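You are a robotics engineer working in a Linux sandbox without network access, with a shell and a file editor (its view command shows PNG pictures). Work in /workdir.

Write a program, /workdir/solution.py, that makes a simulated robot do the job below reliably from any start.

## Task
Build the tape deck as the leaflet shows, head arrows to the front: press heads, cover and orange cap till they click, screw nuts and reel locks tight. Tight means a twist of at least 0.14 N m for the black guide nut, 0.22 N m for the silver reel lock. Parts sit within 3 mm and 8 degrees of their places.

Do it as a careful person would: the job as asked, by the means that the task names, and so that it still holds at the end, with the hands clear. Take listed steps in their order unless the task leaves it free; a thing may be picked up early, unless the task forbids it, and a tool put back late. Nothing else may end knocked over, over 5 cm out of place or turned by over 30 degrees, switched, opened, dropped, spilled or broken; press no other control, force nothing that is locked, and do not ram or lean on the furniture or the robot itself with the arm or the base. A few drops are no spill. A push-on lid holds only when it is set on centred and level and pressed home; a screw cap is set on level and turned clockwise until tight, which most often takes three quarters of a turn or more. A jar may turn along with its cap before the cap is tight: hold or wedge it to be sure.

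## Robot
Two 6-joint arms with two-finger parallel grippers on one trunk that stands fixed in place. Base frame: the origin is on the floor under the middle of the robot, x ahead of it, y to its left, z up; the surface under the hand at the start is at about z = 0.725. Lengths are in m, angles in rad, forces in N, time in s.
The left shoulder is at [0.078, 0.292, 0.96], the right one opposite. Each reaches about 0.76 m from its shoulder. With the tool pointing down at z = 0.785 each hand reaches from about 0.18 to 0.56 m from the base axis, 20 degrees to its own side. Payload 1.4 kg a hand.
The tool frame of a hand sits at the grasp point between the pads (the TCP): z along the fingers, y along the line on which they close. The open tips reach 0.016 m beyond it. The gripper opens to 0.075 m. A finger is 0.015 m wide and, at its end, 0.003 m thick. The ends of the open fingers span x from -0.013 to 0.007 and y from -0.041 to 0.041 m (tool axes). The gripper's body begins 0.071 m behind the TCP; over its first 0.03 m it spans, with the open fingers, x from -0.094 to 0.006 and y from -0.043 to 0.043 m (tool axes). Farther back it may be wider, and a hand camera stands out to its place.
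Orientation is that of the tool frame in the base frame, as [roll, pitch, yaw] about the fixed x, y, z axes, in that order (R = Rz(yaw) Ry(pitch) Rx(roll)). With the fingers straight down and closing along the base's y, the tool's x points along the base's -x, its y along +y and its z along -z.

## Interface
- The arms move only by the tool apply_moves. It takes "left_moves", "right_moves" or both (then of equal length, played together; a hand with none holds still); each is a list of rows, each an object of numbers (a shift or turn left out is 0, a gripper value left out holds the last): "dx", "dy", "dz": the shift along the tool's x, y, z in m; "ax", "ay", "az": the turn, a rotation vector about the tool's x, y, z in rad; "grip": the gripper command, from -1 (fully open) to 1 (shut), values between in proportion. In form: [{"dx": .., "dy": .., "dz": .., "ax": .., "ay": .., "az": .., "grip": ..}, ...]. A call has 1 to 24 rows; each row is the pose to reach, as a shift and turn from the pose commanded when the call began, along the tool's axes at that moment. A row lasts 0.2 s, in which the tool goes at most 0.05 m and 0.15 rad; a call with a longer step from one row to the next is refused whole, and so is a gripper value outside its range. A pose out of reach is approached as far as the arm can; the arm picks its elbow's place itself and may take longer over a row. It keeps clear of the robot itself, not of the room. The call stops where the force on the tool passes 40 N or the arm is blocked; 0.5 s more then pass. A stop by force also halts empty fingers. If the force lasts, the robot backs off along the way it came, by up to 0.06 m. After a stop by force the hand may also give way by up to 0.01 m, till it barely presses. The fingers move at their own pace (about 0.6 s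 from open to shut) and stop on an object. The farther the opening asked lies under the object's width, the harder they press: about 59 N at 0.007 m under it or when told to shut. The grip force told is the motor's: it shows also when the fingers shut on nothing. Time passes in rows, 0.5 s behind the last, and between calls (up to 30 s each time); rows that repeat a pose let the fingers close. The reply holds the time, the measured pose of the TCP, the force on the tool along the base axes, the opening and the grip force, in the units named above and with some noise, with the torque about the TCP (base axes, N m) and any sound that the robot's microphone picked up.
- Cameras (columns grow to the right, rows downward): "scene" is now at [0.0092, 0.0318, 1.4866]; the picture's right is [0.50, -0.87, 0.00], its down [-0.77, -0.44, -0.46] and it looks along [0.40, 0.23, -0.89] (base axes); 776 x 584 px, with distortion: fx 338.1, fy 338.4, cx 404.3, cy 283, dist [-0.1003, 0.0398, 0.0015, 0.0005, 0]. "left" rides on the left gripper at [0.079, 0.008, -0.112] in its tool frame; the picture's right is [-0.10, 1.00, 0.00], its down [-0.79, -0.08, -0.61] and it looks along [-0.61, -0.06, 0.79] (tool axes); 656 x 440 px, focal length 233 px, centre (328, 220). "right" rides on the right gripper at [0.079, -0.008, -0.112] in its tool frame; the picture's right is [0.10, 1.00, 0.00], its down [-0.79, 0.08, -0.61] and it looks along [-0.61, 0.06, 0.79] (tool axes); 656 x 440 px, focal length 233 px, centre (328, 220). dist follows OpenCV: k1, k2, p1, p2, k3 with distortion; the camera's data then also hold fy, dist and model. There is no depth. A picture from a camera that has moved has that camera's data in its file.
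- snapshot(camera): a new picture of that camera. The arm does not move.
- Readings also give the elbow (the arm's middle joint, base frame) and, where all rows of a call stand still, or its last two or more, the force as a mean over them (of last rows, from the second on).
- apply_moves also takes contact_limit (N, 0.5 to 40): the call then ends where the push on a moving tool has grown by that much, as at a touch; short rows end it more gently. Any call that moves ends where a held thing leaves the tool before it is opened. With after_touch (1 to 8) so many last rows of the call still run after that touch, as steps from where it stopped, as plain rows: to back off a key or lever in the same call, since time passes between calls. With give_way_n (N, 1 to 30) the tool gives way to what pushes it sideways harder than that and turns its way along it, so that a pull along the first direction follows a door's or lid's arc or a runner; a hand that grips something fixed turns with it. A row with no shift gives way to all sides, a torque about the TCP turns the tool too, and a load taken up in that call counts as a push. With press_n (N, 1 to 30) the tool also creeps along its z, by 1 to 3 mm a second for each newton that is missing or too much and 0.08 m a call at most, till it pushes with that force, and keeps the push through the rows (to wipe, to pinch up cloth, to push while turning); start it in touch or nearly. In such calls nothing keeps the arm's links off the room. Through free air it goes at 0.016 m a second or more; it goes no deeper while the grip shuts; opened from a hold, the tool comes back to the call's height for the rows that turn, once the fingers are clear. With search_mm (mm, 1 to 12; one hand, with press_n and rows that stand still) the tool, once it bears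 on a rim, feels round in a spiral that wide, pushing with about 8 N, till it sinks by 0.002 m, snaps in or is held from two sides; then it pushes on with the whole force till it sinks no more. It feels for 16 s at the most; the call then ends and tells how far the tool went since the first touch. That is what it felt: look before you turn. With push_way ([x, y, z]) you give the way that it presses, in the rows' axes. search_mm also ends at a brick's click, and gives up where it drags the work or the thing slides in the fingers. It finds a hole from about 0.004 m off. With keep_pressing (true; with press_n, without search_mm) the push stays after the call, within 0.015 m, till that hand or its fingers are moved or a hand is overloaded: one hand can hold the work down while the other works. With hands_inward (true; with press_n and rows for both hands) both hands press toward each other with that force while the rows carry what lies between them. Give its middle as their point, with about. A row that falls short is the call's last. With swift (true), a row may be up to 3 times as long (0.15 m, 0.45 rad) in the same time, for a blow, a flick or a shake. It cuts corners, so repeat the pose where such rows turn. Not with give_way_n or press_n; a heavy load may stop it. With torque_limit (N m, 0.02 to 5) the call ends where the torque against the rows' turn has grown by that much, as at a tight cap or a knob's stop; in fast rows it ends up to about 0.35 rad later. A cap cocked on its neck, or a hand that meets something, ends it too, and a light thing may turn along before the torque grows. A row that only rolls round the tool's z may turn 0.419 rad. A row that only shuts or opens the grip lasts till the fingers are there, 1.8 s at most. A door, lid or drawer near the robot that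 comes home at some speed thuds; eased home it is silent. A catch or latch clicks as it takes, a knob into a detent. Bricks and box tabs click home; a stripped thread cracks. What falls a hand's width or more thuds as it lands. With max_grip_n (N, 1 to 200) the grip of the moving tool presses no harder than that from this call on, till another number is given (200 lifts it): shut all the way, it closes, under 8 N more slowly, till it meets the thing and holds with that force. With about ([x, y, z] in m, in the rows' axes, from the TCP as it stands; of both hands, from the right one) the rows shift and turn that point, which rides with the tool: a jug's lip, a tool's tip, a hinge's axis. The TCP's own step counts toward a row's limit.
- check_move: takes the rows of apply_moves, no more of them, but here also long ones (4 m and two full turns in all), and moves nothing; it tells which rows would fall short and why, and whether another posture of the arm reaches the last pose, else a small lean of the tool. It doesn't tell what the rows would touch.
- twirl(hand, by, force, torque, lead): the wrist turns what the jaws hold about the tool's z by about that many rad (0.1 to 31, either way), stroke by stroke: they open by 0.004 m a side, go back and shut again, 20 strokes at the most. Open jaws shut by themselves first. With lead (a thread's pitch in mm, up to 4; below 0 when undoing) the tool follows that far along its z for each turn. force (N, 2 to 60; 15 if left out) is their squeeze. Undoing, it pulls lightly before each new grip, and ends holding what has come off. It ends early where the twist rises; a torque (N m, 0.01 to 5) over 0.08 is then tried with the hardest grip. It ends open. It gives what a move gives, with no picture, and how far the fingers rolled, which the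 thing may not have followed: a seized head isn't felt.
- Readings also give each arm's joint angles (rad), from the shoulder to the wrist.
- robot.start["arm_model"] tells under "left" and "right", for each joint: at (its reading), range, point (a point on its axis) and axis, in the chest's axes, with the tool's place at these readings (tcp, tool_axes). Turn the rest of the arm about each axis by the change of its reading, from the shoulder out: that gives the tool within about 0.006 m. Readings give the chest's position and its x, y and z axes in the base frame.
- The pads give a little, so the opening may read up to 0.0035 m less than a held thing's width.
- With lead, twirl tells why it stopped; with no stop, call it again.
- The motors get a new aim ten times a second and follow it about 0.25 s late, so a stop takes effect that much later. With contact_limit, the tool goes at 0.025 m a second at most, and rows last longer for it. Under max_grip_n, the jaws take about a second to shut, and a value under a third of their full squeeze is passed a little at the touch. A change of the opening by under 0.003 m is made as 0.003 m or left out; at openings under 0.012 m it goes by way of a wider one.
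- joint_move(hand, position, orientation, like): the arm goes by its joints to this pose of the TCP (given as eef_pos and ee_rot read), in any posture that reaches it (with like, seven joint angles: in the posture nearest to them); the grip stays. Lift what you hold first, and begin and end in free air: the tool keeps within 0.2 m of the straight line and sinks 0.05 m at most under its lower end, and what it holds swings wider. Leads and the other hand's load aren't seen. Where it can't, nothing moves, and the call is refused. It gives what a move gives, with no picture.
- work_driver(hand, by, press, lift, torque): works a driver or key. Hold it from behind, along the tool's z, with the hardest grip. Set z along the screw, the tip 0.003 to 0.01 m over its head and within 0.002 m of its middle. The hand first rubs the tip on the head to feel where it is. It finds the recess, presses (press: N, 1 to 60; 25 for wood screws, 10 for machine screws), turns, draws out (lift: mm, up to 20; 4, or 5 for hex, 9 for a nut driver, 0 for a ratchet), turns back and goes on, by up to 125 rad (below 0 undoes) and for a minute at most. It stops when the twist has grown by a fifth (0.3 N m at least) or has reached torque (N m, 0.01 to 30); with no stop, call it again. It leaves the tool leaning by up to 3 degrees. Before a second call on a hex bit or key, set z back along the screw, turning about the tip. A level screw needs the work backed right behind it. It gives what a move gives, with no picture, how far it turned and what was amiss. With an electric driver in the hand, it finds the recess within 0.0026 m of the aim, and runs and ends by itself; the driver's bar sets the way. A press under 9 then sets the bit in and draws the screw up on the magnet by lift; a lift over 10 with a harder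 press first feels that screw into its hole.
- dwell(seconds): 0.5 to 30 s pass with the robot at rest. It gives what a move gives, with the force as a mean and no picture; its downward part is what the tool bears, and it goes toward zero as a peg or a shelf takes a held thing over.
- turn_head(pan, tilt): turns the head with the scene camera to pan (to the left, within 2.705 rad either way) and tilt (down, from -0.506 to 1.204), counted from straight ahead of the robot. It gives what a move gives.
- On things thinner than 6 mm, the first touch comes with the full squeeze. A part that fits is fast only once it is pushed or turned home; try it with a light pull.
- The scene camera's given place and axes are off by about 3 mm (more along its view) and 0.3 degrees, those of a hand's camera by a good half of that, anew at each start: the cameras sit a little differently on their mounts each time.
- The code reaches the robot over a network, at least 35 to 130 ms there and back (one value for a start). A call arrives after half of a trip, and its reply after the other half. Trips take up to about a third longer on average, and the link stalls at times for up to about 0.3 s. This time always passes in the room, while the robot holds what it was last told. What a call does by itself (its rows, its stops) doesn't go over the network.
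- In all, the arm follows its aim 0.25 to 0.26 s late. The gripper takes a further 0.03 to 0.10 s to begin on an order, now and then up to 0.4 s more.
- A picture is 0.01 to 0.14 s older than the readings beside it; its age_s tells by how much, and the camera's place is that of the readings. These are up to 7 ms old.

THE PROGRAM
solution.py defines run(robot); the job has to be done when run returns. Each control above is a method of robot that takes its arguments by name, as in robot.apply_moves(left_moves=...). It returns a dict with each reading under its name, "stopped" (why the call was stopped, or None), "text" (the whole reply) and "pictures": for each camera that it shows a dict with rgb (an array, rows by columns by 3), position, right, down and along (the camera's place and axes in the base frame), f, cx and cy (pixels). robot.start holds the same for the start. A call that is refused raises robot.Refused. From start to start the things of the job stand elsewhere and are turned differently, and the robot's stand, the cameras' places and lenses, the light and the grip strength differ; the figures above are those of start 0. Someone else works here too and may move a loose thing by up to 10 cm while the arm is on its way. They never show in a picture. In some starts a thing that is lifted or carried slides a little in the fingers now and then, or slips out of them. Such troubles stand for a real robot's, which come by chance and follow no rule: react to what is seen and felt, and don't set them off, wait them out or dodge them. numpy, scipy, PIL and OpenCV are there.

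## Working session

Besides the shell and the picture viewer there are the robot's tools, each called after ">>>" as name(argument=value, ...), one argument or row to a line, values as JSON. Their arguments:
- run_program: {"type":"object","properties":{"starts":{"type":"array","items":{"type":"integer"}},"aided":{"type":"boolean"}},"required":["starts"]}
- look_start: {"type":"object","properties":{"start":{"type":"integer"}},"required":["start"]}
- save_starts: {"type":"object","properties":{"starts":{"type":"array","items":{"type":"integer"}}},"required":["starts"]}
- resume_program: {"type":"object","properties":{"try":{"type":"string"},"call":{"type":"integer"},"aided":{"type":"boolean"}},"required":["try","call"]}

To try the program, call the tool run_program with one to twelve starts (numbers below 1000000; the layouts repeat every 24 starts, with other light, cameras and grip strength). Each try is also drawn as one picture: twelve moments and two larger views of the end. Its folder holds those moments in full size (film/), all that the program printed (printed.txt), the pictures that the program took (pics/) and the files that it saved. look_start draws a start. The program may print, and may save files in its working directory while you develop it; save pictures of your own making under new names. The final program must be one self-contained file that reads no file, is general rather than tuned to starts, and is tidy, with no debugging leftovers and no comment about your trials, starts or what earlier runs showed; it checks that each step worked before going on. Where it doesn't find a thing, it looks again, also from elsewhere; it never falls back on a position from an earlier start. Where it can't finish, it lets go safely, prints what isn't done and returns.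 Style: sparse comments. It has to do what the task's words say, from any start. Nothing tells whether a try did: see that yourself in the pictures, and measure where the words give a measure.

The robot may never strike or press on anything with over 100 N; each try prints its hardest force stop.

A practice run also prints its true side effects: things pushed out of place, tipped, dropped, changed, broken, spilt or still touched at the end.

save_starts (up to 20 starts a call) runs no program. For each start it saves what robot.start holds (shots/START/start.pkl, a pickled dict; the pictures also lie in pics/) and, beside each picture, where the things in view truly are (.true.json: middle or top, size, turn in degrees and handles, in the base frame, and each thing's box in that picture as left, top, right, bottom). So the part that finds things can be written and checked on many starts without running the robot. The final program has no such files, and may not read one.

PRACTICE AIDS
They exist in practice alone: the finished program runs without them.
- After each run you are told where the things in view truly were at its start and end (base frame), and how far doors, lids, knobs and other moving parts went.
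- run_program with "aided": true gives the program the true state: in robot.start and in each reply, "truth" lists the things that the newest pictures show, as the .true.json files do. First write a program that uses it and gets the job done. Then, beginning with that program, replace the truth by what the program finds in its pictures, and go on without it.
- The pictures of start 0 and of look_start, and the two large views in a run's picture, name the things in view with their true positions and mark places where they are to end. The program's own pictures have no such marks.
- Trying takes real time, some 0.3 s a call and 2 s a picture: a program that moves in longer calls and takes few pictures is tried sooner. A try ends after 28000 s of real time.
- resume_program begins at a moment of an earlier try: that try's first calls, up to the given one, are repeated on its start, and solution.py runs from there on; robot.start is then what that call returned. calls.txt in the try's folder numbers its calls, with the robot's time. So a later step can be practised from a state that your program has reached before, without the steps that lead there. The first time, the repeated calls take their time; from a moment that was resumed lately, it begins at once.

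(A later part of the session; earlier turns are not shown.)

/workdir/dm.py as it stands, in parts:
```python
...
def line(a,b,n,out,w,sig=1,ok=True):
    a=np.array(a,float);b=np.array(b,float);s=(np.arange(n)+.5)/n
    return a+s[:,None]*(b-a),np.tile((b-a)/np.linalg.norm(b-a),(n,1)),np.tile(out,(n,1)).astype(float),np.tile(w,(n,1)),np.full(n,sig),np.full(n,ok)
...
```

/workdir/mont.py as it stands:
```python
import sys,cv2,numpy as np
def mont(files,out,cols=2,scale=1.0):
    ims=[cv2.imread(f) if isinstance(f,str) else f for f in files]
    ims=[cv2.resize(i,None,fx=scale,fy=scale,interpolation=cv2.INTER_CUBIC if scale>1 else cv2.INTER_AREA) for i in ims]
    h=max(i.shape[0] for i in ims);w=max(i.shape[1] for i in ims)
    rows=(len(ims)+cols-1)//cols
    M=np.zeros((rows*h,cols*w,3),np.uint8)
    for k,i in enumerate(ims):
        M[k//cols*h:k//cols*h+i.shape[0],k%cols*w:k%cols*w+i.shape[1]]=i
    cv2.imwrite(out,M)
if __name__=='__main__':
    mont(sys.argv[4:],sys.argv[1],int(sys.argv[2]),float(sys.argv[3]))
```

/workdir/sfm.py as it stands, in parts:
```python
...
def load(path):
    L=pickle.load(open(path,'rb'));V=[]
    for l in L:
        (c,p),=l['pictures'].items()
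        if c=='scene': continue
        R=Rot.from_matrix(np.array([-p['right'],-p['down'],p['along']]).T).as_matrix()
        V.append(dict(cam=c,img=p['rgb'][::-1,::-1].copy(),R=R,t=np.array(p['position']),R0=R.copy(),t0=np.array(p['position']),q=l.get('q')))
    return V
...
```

View /workdir/v/b.png

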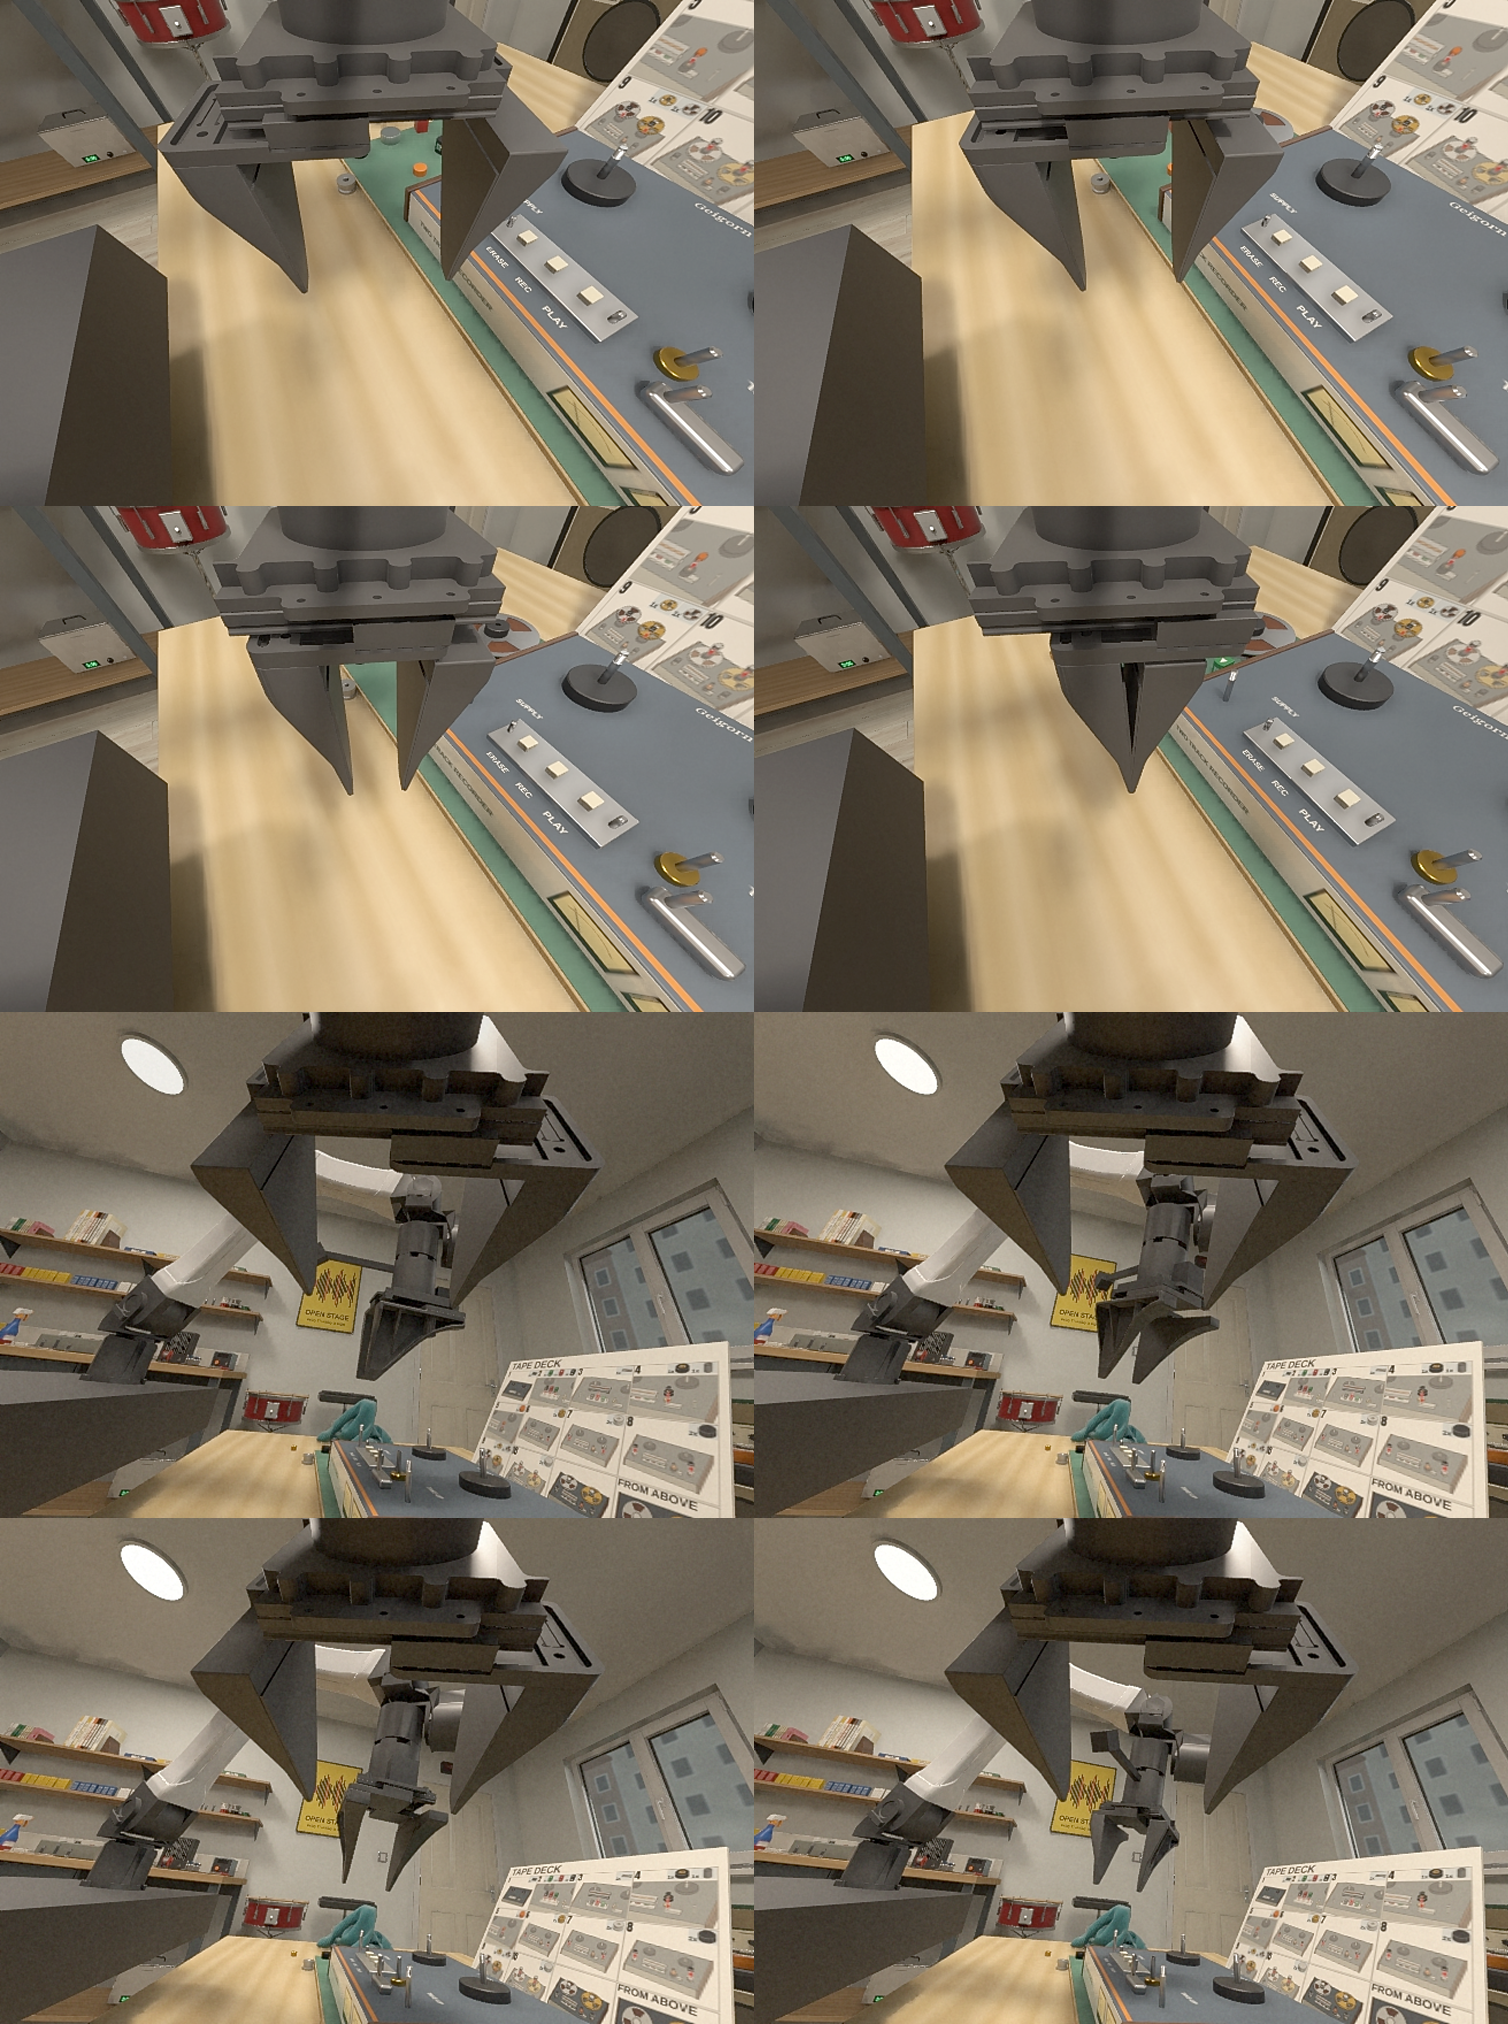

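```bash
cd /workdir; python3 - <<'E'
import cv2,pickle,sys,numpy as np
from scipy.spatial.transform import Rotation as Rot
L=pickle.load(open('runs/007_start7/log.pkl','rb'))
im=lambda i:list(L[i]['pictures'].values())[0]['rgb'][::-1,::-1,::-1].copy()
g=lambda a:(255*(a/255.)**.6).astype('uint8')
def crop(i,x0,y0,w,h,z):
    a=cv2.resize(g(im(i))[y0:y0+h,x0:x0+w],None,fx=z,fy=z,interpolation=cv2.INTER_CUBIC)
    for x in range(x0//20*20+20,x0+w,20): cv2.putText(a,str(x),(int((x-x0+.5)*z)-12,12),0,.4,(0,255,255));cv2.line(a,(int((x-x0+.5)*z),14),(int((x-x0+.5)*z),22),(0,255,255))
    for y in range(y0//20*20+20,y0+h,20): cv2.putText(a,str(y),(10,int((y-y0+.5)*z)+4),0,.4,(0,255,255));cv2.line(a,(0,int((y-y0+.5)*z)),(8,int((y-y0+.5)*z)),(0,255,255))
    return a
top=np.hstack([crop(4,265,140,160,190,3),crop(6,265,140,160,190,3),crop(7,265,140,160,190,3)])
bot=np.hstack([crop(0,130,70,380,200,2.526)[:505,:960],crop(3,240,70,190,200,2.526)[:505,:480]])
cv2.imwrite('v/b.png',np.vstack([top,bot]))
for l in L[:1]+L[4:5]:
    (c,p),=l['pictures'].items();S=l['S'];R=Rot.from_euler('xyz',S[c+'_ee_rot']).as_matrix()
    print(c,(R.T@(p['position']-S[c+'_eef_pos'])*1e3).round(1),(R.T@np.array([p['right'],p['down'],p['along']]).T).T.round(3))
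E
```

```text
left [  78.     8.1 -112.9] [[-0.1    0.995 -0.   ]
 [-0.788 -0.079 -0.611]
 [-0.608 -0.061  0.792]]
right [  79.1   -7.9 -113. ] [[ 0.097  0.995  0.001]
 [-0.788  0.077 -0.611]
 [-0.608  0.058  0.792]]
```

View /workdir/v/b.png

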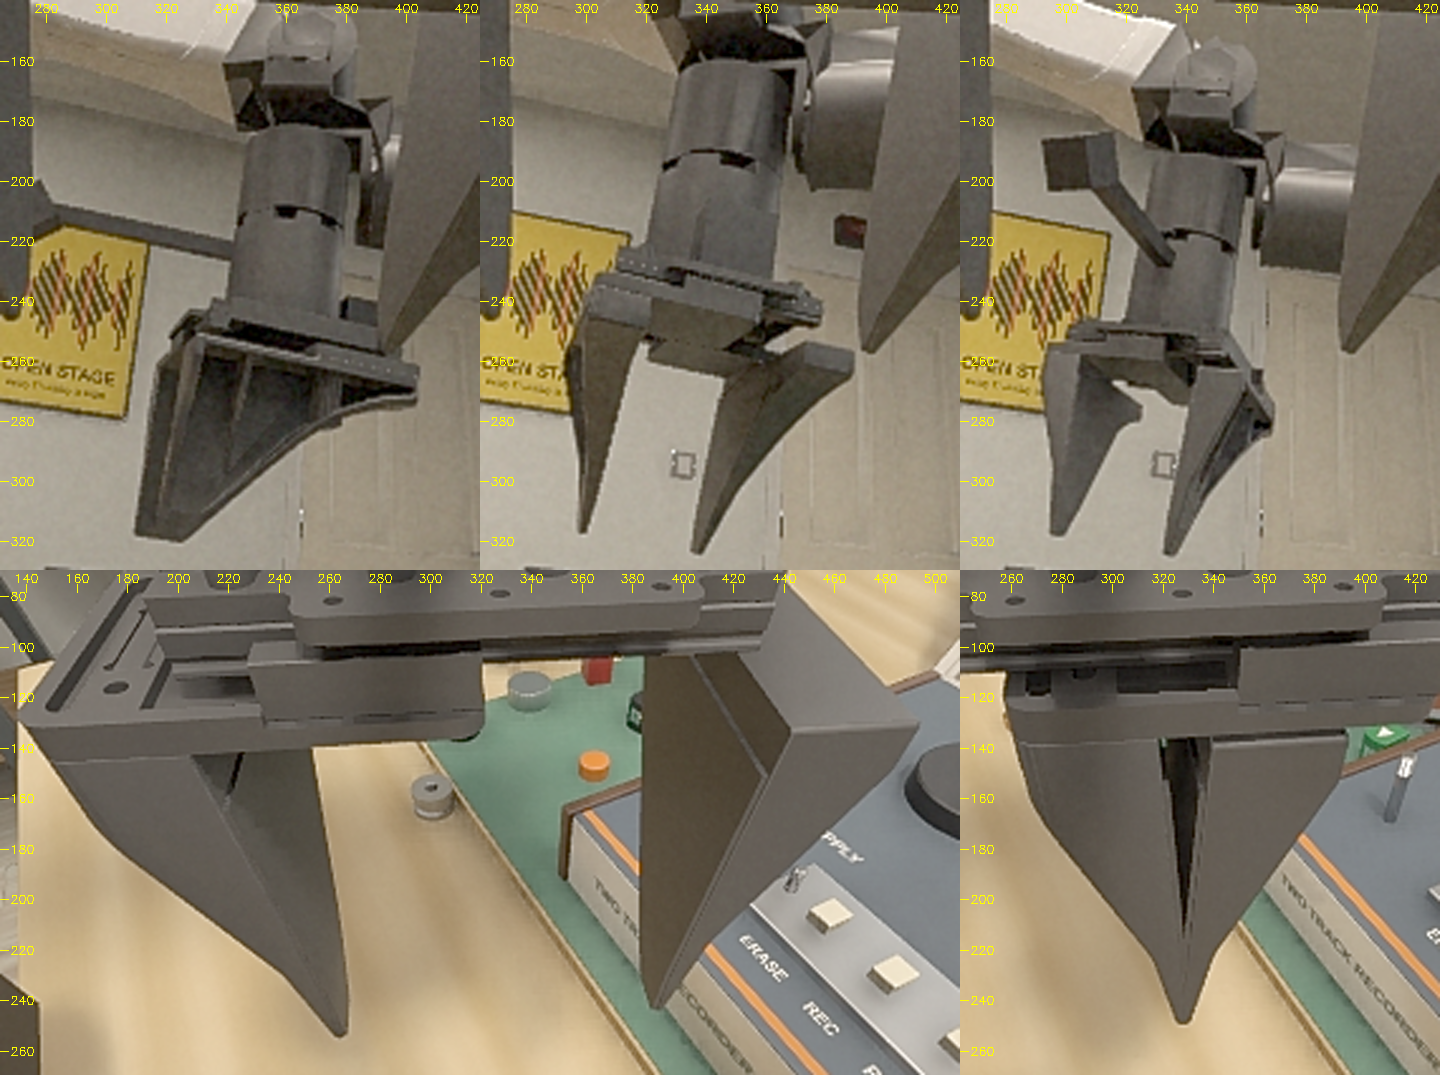

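```bash
cd /workdir; python3 - <<'E'
import cv2,pickle,sys,numpy as np
from mont import mont
L=pickle.load(open('runs/005_start7/log.pkl','rb'))
im=lambda i:list(L[i]['pictures'].values())[0]['rgb'][::-1,::-1,::-1].copy()
g=lambda a:(255*(a/255.)**.75).astype('uint8')
def crop(i,x,y,w=70): return cv2.resize(g(im(i))[y-w//2:y+w//2,x-w//2:x+w//2],(315,315),interpolation=cv2.INTER_CUBIC)
C=[crop(27,227,306),crop(27,337,300),crop(27,417,292),crop(27,410,404),crop(28,318,320,80),
crop(35,135,375),crop(35,260,380,90),crop(38,205,296),crop(38,500,370),crop(37,240,285),
crop(35,225,280,90),crop(35,365,305,90),crop(37,400,255,90),crop(9,520,390,100),crop(30,378,275)]
mont(C,'v/b.png',5)
E
```

```text
(no output)
```

View /workdir/v/b.png

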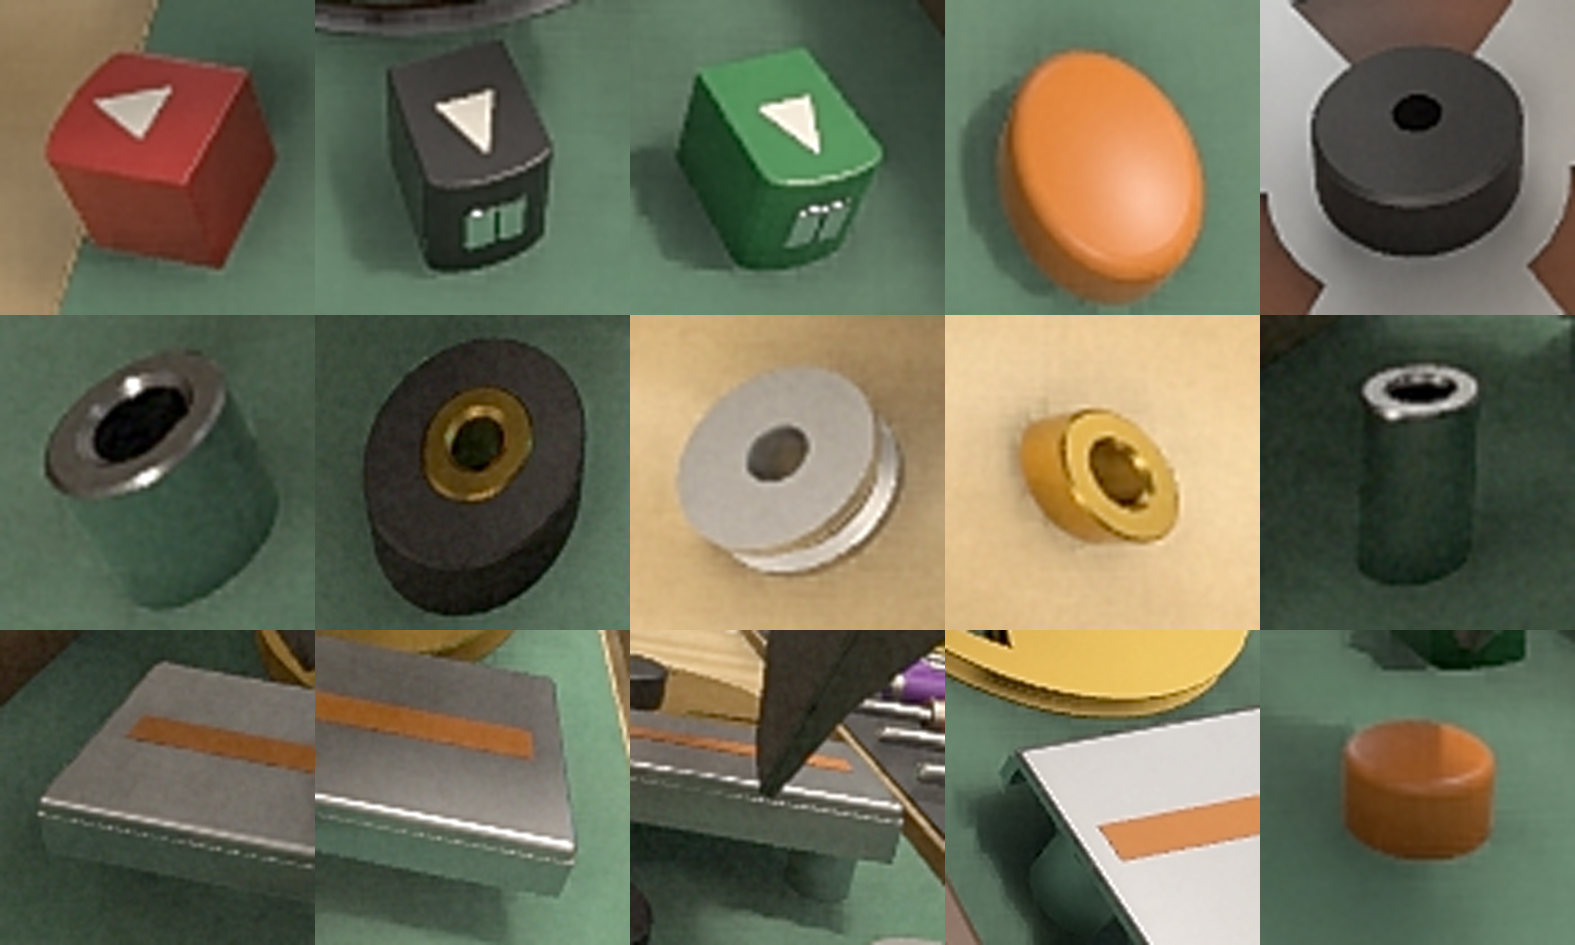

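```bash
cd /workdir; ls; cat kin.py; cat dm.py; cat geo.py; cat mont.py
```

```text
V7.pkl
cal.pkl
calib_data.py
dm.py
dm2.py
dm3.py
geo.py
kfit.py
kin.py
model.pkl
model2.pkl
mont.py
ortho.py
pics
runs
sfm.py
sfm7.pkl
sfm7b.pkl
shots
solution.py
start0
tab.py
v
import numpy as np,pickle
from scipy.spatial.transform import Rotation as Rot
J=[0,1,3,4,5,6]
class Kin:
    def __init__(s,start,h):
        m=start['arm_model'][h]
        s.at=np.array(m['at'])[J];s.rng=np.array(m['range'])[J]
        s.pt=np.array(m['point'])[J]+np.array([0,0,0.96]);s.ax=np.array(m['axis'])[J];s.ax/=np.linalg.norm(s.ax,axis=1)[:,None]
        s.tcp=np.array(m['tcp'])+np.array([0,0,0.96]);s.R=Rot.from_matrix(np.array(m['tool_axes']).T).as_matrix()
    def fk(s,q,jac=False):
        R=np.eye(3);t=np.zeros(3);A=[];P=[]
        for i in range(6):
            a=R@s.ax[i];p=R@s.pt[i]+t;A.append(a);P.append(p)
            Q=Rot.from_rotvec(a*(q[i]-s.at[i])).as_matrix()
            R=Q@R;t=Q@(t-p)+p
        p=R@s.tcp+t
        if jac:
            A=np.array(A);P=np.array(P)
            return p,R@s.R,np.vstack([np.cross(A,p-P).T,A.T]),P
        return p,R@s.R
    def ik(s,p,R,q=None,margin=0.0):
        q=np.array([0,0.8,1.2,1.1,1.57,0.]) if q is None else q.copy()
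        for it in range(60):
            c,C,Jm,_=s.fk(q,True)
            e=np.r_[p-c,0.3*Rot.from_matrix(R@C.T).as_rotvec()]
            if np.linalg.norm(e)<1e-4: return q,0
            Jm[3:]*=0.3
            d=Jm.T@np.linalg.solve(Jm@Jm.T+1e-5*np.eye(6),e)
            d*=min(1,0.4/np.abs(d).max())
            q=np.clip(q+d,s.rng[:,0]+margin,s.rng[:,1]-margin)
        return q,np.linalg.norm(e)
D=np.diag([-1.,1,-1])
def ori(pitch,yaw=0,roll=0): return Rot.from_euler('z',yaw).as_matrix()@Rot.from_euler('y',-pitch).as_matrix()@Rot.from_euler('z',roll).as_matrix()@D
if __name__=='__main__':
    st=pickle.load(open('shots/0/start.pkl','rb'))
    k=Kin(st,'left')
    p,R,Jm,P=k.fk(np.array([0,0,1.5708,1.5708,1.5708,0]),True);print(p,R.round(3),P.round(4))
    for pitch in [0,3,6,10,15,20,30,45,60,75]:
        out=[]
        for z in [0.735,0.75,0.78,0.8,0.82,0.84,0.86,0.88,0.9,0.95,1.0]:
            rs=[r for r in np.arange(0.04,0.8,0.005) if k.ik(np.array([0.06+r,0.3,z]),ori(np.radians(pitch)))[1]==0] if 0 else None
            lo,hi=0.3,0.8
            for _ in range(9):
                m=(lo+hi)/2
                if k.ik(np.array([0.06+m,0.3,z]),ori(np.radians(pitch)))[1]==0: lo=m
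                else: hi=m
            out.append(f'{z}:{lo:.3f}')
        print(pitch,' '.join(out))
# offline: fit deck dimensions
import numpy as np,cv2,pickle
from scipy.spatial.transform import Rotation as Rot
from scipy.ndimage import gaussian_filter1d
from sfm import gmask,skew,load
F=232.9;C=np.array([327.5,219.5])
P0=dict(back=120,s0=-115,s1=-110,tx=84,ty=50,tr=30,th=8,px0=-87,px1=26,py0=-85,py1=-49,ph=3,dx=56,dy=-55,dr=11,dh=4,ch=2,
 w0x=-96,w0y=-28,w1x=99,w1y=-28,w2x=-62,w2y=-97,w3x=-31,w3y=-97,w4x=0,w4y=-97,w5x=0,w5y=108,
 gx=132,gy=-68,gr=3,gh=32,sr=4,sh=38,cr=3,chh=28,rx=62,ry=-83,rr=3,rh=28,k0=-81,k1=19,ky=-67,kr=2.5,kh=12,e0=-62,e1=-31,e2=0,ey=-67,ea=4,eb=5,eh=10,ax0=57,ax1=102,ay0=-90,ay1=-76,ah=6)
WORDS=[(18,7),(21,7),(15,6.5),(11,6.5),(13,6.5),(21,9)]
RB=np.array([1,0,-1.]);LUM=np.array([.3,.5,.2]);ANY=np.array([0,0,0.])
def line(a,b,n,out,w,sig=1,ok=True):
    a=np.array(a,float);b=np.array(b,float);s=(np.arange(n)+.5)/n
    return a+s[:,None]*(b-a),np.tile((b-a)/np.linalg.norm(b-a),(n,1)),np.tile(out,(n,1)).astype(float),np.tile(w,(n,1)),np.full(n,sig),np.full(n,ok)
def rim(x,y,r,z0,z1,n,eye,w,sig=1,top=False):
    a=(np.arange(n)+.5)*2*np.pi/n;o=np.c_[np.cos(a),np.sin(a),0*a];P=np.array([x,y,0])+r*o
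    near=((eye-P)*o).sum(1)>0
    P[:,2]=np.where(near,z0,z1)
    return P,np.c_[-o[:,1],o[:,0],0*a],o,np.tile(w,(n,1)),np.full(n,sig),(~near if top else np.ones(n,bool))
def post(x,y,r,z0,z1,eye):
    d=eye[:2]-[x,y];D=np.linalg.norm(d);a=np.arctan2(d[1],d[0]);b=np.arccos(min(1,r/D));S=[]
    ok=D>0.25*(eye[2]-z1)
    for s in (1,-1):
        o=np.array([np.cos(a+s*b),np.sin(a+s*b),0]);p=np.array([x,y,0])+r*o
        S.append(line(p+[0,0,z0+2],p+[0,0,z1-2],8,o,ANY,1.5,ok))
    o=np.array([-d[0],-d[1],0])/D;p=np.array([x,y,z1])+(r-0.4)*o;t=np.array([-o[1],o[0],0])
    S.append(line(p-.4*t,p+.4*t,3,o+[0,0,.5],ANY,1))
    return S
def box(x0,x1,y0,y1,z0,z1,eye,w,n,sig=1,top=False):
    S=[]
    for a,b,o in [((x0,y0),(x1,y0),(0,-1,0)),((x0,y1),(x1,y1),(0,1,0)),((x0,y0),(x0,y1),(-1,0,0)),((x1,y0),(x1,y1),(1,0,0))]:
        near=(eye[:2]-a)@o[:2]>0;z=z1 if (top or not near) else z0
        a=np.array(a);b=np.array(b);u=(b-a)/np.linalg.norm(b-a)*1.2
        S.append(line((*(a+u),z),(*(b-u),z),n[abs(o[0])],o,w,sig))
    return S
def sites(m,eye):
    S=[line((-160,m['s0'],0),(160,m['s0'],0),40,(0,-1,0),RB),line((-160,m['s1'],0),(160,m['s1'],0),40,(0,1,0),RB),line((-160,m['back'],0),(160,m['back'],0),30,(0,1,0),ANY,1.5)]
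    for s in (1,-1):
        z=0 if eye[0]*s<165 else m['ch']
        S.append(line((m.get('W',165)*s,-105,z),(m.get('W',165)*s,115,z),30,(-s,0,0),RB,1.5))
        S.append(rim(s*m['tx'],m['ty'],m['tr'],m.get('tb',0),m['th'],36,eye,-LUM))
        S+=post(s*m['gx'],m['gy'],m['gr'],0,m['gh'],eye)+post(s*m['tx'],m['ty'],m['sr'],m['th'],m['sh'],eye)
    S+=box(m['px0'],m['px1'],m['py0'],m['py1'],m['ph'],m['ph'],eye,LUM,(20,8),1.5)
    S.append(rim(m['dx'],m['dy'],m['dr'],m.get('db',0),m['dh'],20,eye,RB))
    S+=post(m['dx'],m['dy'],m['cr'],m['dh'],m['chh'],eye)+post(m['rx'],m['ry'],m['rr'],m['ah'],m['rh'],eye)
    for k in ('k0','k1'): S+=post(m[k],m['ky'],m['kr'],m['ph'],m['kh'],eye)
    for k in ('e0','e1','e2'): S+=box(m[k]-m['ea'],m[k]+m['ea'],m['ey']-m['eb'],m['ey']+m['eb'],m['ph'],m['eh'],eye,ANY,(3,3),1,True)
    return [np.concatenate(x) for x in zip(*S)]
def proj(v,P):
    Y=(P-v['t'])@v['R'];return Y[...,:2]/np.maximum(Y[...,2:],5)*F+C,Y
def samp(im,uv):
    uv=uv.astype(np.float32);return cv2.remap(im,uv[...,0],uv[...,1],cv2.INTER_CUBIC,borderMode=cv2.BORDER_REPLICATE)
def free(v,uv):
    uv=uv.astype(np.float32).reshape(-1,1,2);return cv2.remap(v['mask'],uv[...,0],uv[...,1],cv2.INTER_NEAREST)[:,0]>0
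def measure(v,m,L):
    P,T,O,W,sig,ok=sites(m,v['t'])
    p,Y=proj(v,P);t=proj(v,P+T*.1)[0]-p;t/=np.linalg.norm(t,axis=1)[:,None]+1e-12;n=t[:,::-1]*[1,-1]
    n*=np.sign(((proj(v,P+O*.1)[0]-p)*n).sum(1))[:,None]
    ok=ok&free(v,p)&(Y[:,2]>20)&(p.min(1)>3)&(p[:,0]<652)&(p[:,1]<436)
    s=np.arange(-L-2,L+2.1,.5)
    pr=sum(samp(v['f'],p[:,None]+s[:,None]*n[:,None]+k*t[:,None]) for k in (-.8,0,.8))/3
    g=gaussian_filter1d(pr,1.4,axis=1,order=1)*2
    e=np.where((W==0).all(1)[:,None],np.linalg.norm(g,axis=2)/1.7,-(g*W[:,None]).sum(2))
    k=(e*np.exp(-.5*(s/L)**2))[:,3:-3].argmax(1)+3;r=np.arange(len(k))
    a,b,c=e[r,k-1],e[r,k],e[r,k+1];d=np.clip(.5*(a-c)/np.minimum(a-2*b+c,-1e-6),-1,1)
    ok&=(b>2)&(abs(s[k])<L)
    q=p+n*(s[k]+d*.5)[:,None]
    Q=[q];N=[n];G=[sig*np.hypot(1,6/np.maximum(b,1))];K=[ok]
    for i,(a,b) in enumerate(WORDS):
        c=np.array([m[f'w{i}x'],m[f'w{i}y'],0]);gx,gy=np.meshgrid(np.arange(-a,a+.1,.5),np.arange(-b,b+.1,.5));Pw=c+np.stack([gx,gy,0*gx],-1)
        uv,Y=proj(v,Pw);im=samp(v['f'],uv)@LUM;bg=np.percentile(im,30,axis=0).mean();w=np.maximum(im-bg*1.15,0)
        good=free(v,uv).all() and Y[...,2].min()>20 and w.max()>15
        cc=(Pw*w[...,None]).sum((0,1))/(w.sum()+1e-9)
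        Q.append(np.tile(proj(v,cc)[0],(2,1)));N.append(np.eye(2));G.append([.4,.4]);K.append([good,good])
    return [np.concatenate(x) for x in (Q,N,G,K)]
def pts(m,eye):
    return np.vstack([sites(m,eye)[0],np.repeat([[m[f'w{i}x'],m[f'w{i}y'],0] for i in range(6)],2,0)])
def lin(v,m,M):
    Q,N,G,K=M;P=pts(m,v['t']);p,Y=proj(v,P);z=np.maximum(Y[:,2],5)
    A=np.c_[N*F/z[:,None],-(N*Y[:,:2]).sum(1)*F/z**2]@v['R'].T
    return ((p-Q)*N).sum(1),np.c_[-A,np.cross(A,P-v['t'])],A,P
def upd(v,d): v['t']=v['t']+d[:3];v['R']=Rot.from_rotvec(d[3:]).as_matrix()@v['R']
def fit(v,m,Ls=(10,6,4,3,2,2)):
    for L in Ls:
        M=measure(v,m,L)
        for it in range(4):
            r,J,_,_=lin(v,m,M);w=M[3]/M[2]**2/(1+(r/(L*.25))**2)
            upd(v,-np.linalg.solve((J.T*w)@J+np.diag([.02]*3+[300]*3),(J.T*w)@r))
    v['inl']=(M[3]&(abs(r)<.7)).sum();v['vis']=M[3].sum()
def coarse(v,m):
    f=cv2.GaussianBlur(v['f'],(0,0),1.5);s=f.sum(2)+20
    blue=np.clip((f[...,2]-f[...,0])/s*25+.6,0,1)*np.clip(1.5-(f[...,1]-f[...,2])/s*30,0,1)*np.clip((s-110)/40,0,1);org=np.clip(((f[...,0]-f[...,1])/s-.12)*10,0,1);dark=np.clip((190-s)/60,0,1)
    for x in (blue,org,dark): x[v['mask']==0]=.4
    gx,gy=np.meshgrid(np.arange(-155,156,20),np.arange(-100,116,15));T=np.c_[gx.ravel(),gy.ravel(),0*gx.ravel()]
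    T=T[(np.hypot(abs(T[:,0])-m['tx'],T[:,1]-m['ty'])>45)&((T[:,1]>-40)|(abs(T[:,0])>140))]
    O=np.array([(x,126,0) for x in range(-160,161,20)]+[(s*171,y,0) for s in (1,-1) for y in range(-110,120,15)])
    I=np.array([(x,115,0) for x in range(-160,161,20)]+[(s*160,y,0) for s in (1,-1) for y in range(-100,120,15)])
    S=np.array([(x,-112.5,0) for x in range(-160,161,10)]);a=np.arange(12)*np.pi/6
    K=np.array([(s*m['tx']+24*np.cos(x),m['ty']+24*np.sin(x),6) for s in (1,-1) for x in a])
    g=np.radians(np.arange(-8,8.1,1));w=np.stack(np.meshgrid(g,g,g),-1).reshape(-1,3);Q=Rot.from_rotvec(w).as_matrix()
    piv=v['t']+v['R'][:,2]*30
    sc=0
    for P,im,k in [(T,blue,.3),(I,blue,1),(O,blue,-1),(S,org,1.5),(K,dark,1)]:
        Y=(P-v['t'])@(Q@v['R']);uv=(Y[...,:2]/np.maximum(Y[...,2:],5)*F+C).astype(np.float32)
        sc=sc+k*cv2.remap(im,uv[...,0],uv[...,1],cv2.INTER_LINEAR,borderValue=.4).sum(1)
    v['R']=Q[sc.argmax()]@v['R']
def draw(v,m,z=2):
    im=cv2.resize(v['img'],None,fx=z,fy=z,interpolation=cv2.INTER_CUBIC)[...,::-1].copy();M=measure(v,m,2);p=proj(v,pts(m,v['t']))[0];r=lin(v,m,M)[0]
    for a,k,e in zip(p,M[3],r):
        if abs(a).max()<2000: cv2.circle(im,tuple(((a*z+(z-1)/2)*16).astype(int)),14,(0,255,0) if k and abs(e)<.7 else (0,0,255),-1,cv2.LINE_AA,4)
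    return im
def refine(V,m,names,L=2.5,its=3):
    for it in range(its):
        H=np.eye(len(names))*.05;g=np.zeros(len(names))
        for v in V:
            M=measure(v,m,L);r,J,A,P=lin(v,m,M);w=M[3]/M[2]**2/(1+(r/(L*.25))**2)
            Jm=np.array([np.clip(((pts({**m,k:m[k]+.01},v['t'])-P)*100),-3,3).__mul__(A).sum(1) for k in names]).T
            Hp=np.linalg.inv((J.T*w)@J+np.diag([.001]*3+[10]*3));B=(Jm.T*w)@J
            H+=(Jm.T*w)@Jm-B@Hp@B.T;g+=(Jm.T*w)@r-B@Hp@((J.T*w)@r)
        for k,d in zip(names,-np.linalg.solve(H,g)): m[k]+=d
        for v in V: fit(v,m,(L+1,L))
DECK=np.array([[0,1,0],[-1,0,0],[0,0,1.]])
def views(path,c=(510,270,792)):
    V=load(path)
    for v in V:
        v['f']=v['img'].astype(np.float32);v['mask']=gmask(0,v['cam']);v['t']=DECK.T@(v['t']*1e3-c);v['R']=DECK.T@v['R']
    return V
if __name__=='__main__':
    m=dict(P0);V=views('runs/006_start7/log.pkl')[:34]
    for v in V: coarse(v,m);fit(v,m)
    print([(v['inl'],v['vis']) for v in V].__repr__().replace('np.int64',''))
    pickle.dump(V,open('V7.pkl','wb'))
    cv2.imwrite('v/a.png',np.vstack([draw(V[0],m)[250:],draw(V[32],m)[300:]]))
import numpy as np,cv2,pickle,json
def ray(p,uv):
    uv=np.array(uv,float).reshape(-1,1,2)
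    K=np.array([[p['f'],0,p['cx']],[0,p.get('fy',p['f']),p['cy']],[0,0,1]])
    n=cv2.undistortPoints(uv,K,np.array(p.get('dist',[0,0,0,0,0]),float)).reshape(-1,2)
    return n[:,:1]*np.array(p['right'])+n[:,1:]*np.array(p['down'])+np.array(p['along'])
def onz(p,uv,z):
    r=ray(p,uv);o=np.array(p['position'])
    return o+r*((z-o[2])/r[:,2:3])
import sys,cv2,numpy as np
def mont(files,out,cols=2,scale=1.0):
    ims=[cv2.imread(f) if isinstance(f,str) else f for f in files]
    ims=[cv2.resize(i,None,fx=scale,fy=scale,interpolation=cv2.INTER_CUBIC if scale>1 else cv2.INTER_AREA) for i in ims]
    h=max(i.shape[0] for i in ims);w=max(i.shape[1] for i in ims)
    rows=(len(ims)+cols-1)//cols
    M=np.zeros((rows*h,cols*w,3),np.uint8)
    for k,i in enumerate(ims):
        M[k//cols*h:k//cols*h+i.shape[0],k%cols*w:k%cols*w+i.shape[1]]=i
    cv2.imwrite(out,M)
if __name__=='__main__':
    mont(sys.argv[4:],sys.argv[1],int(sys.argv[2]),float(sys.argv[3]))
```

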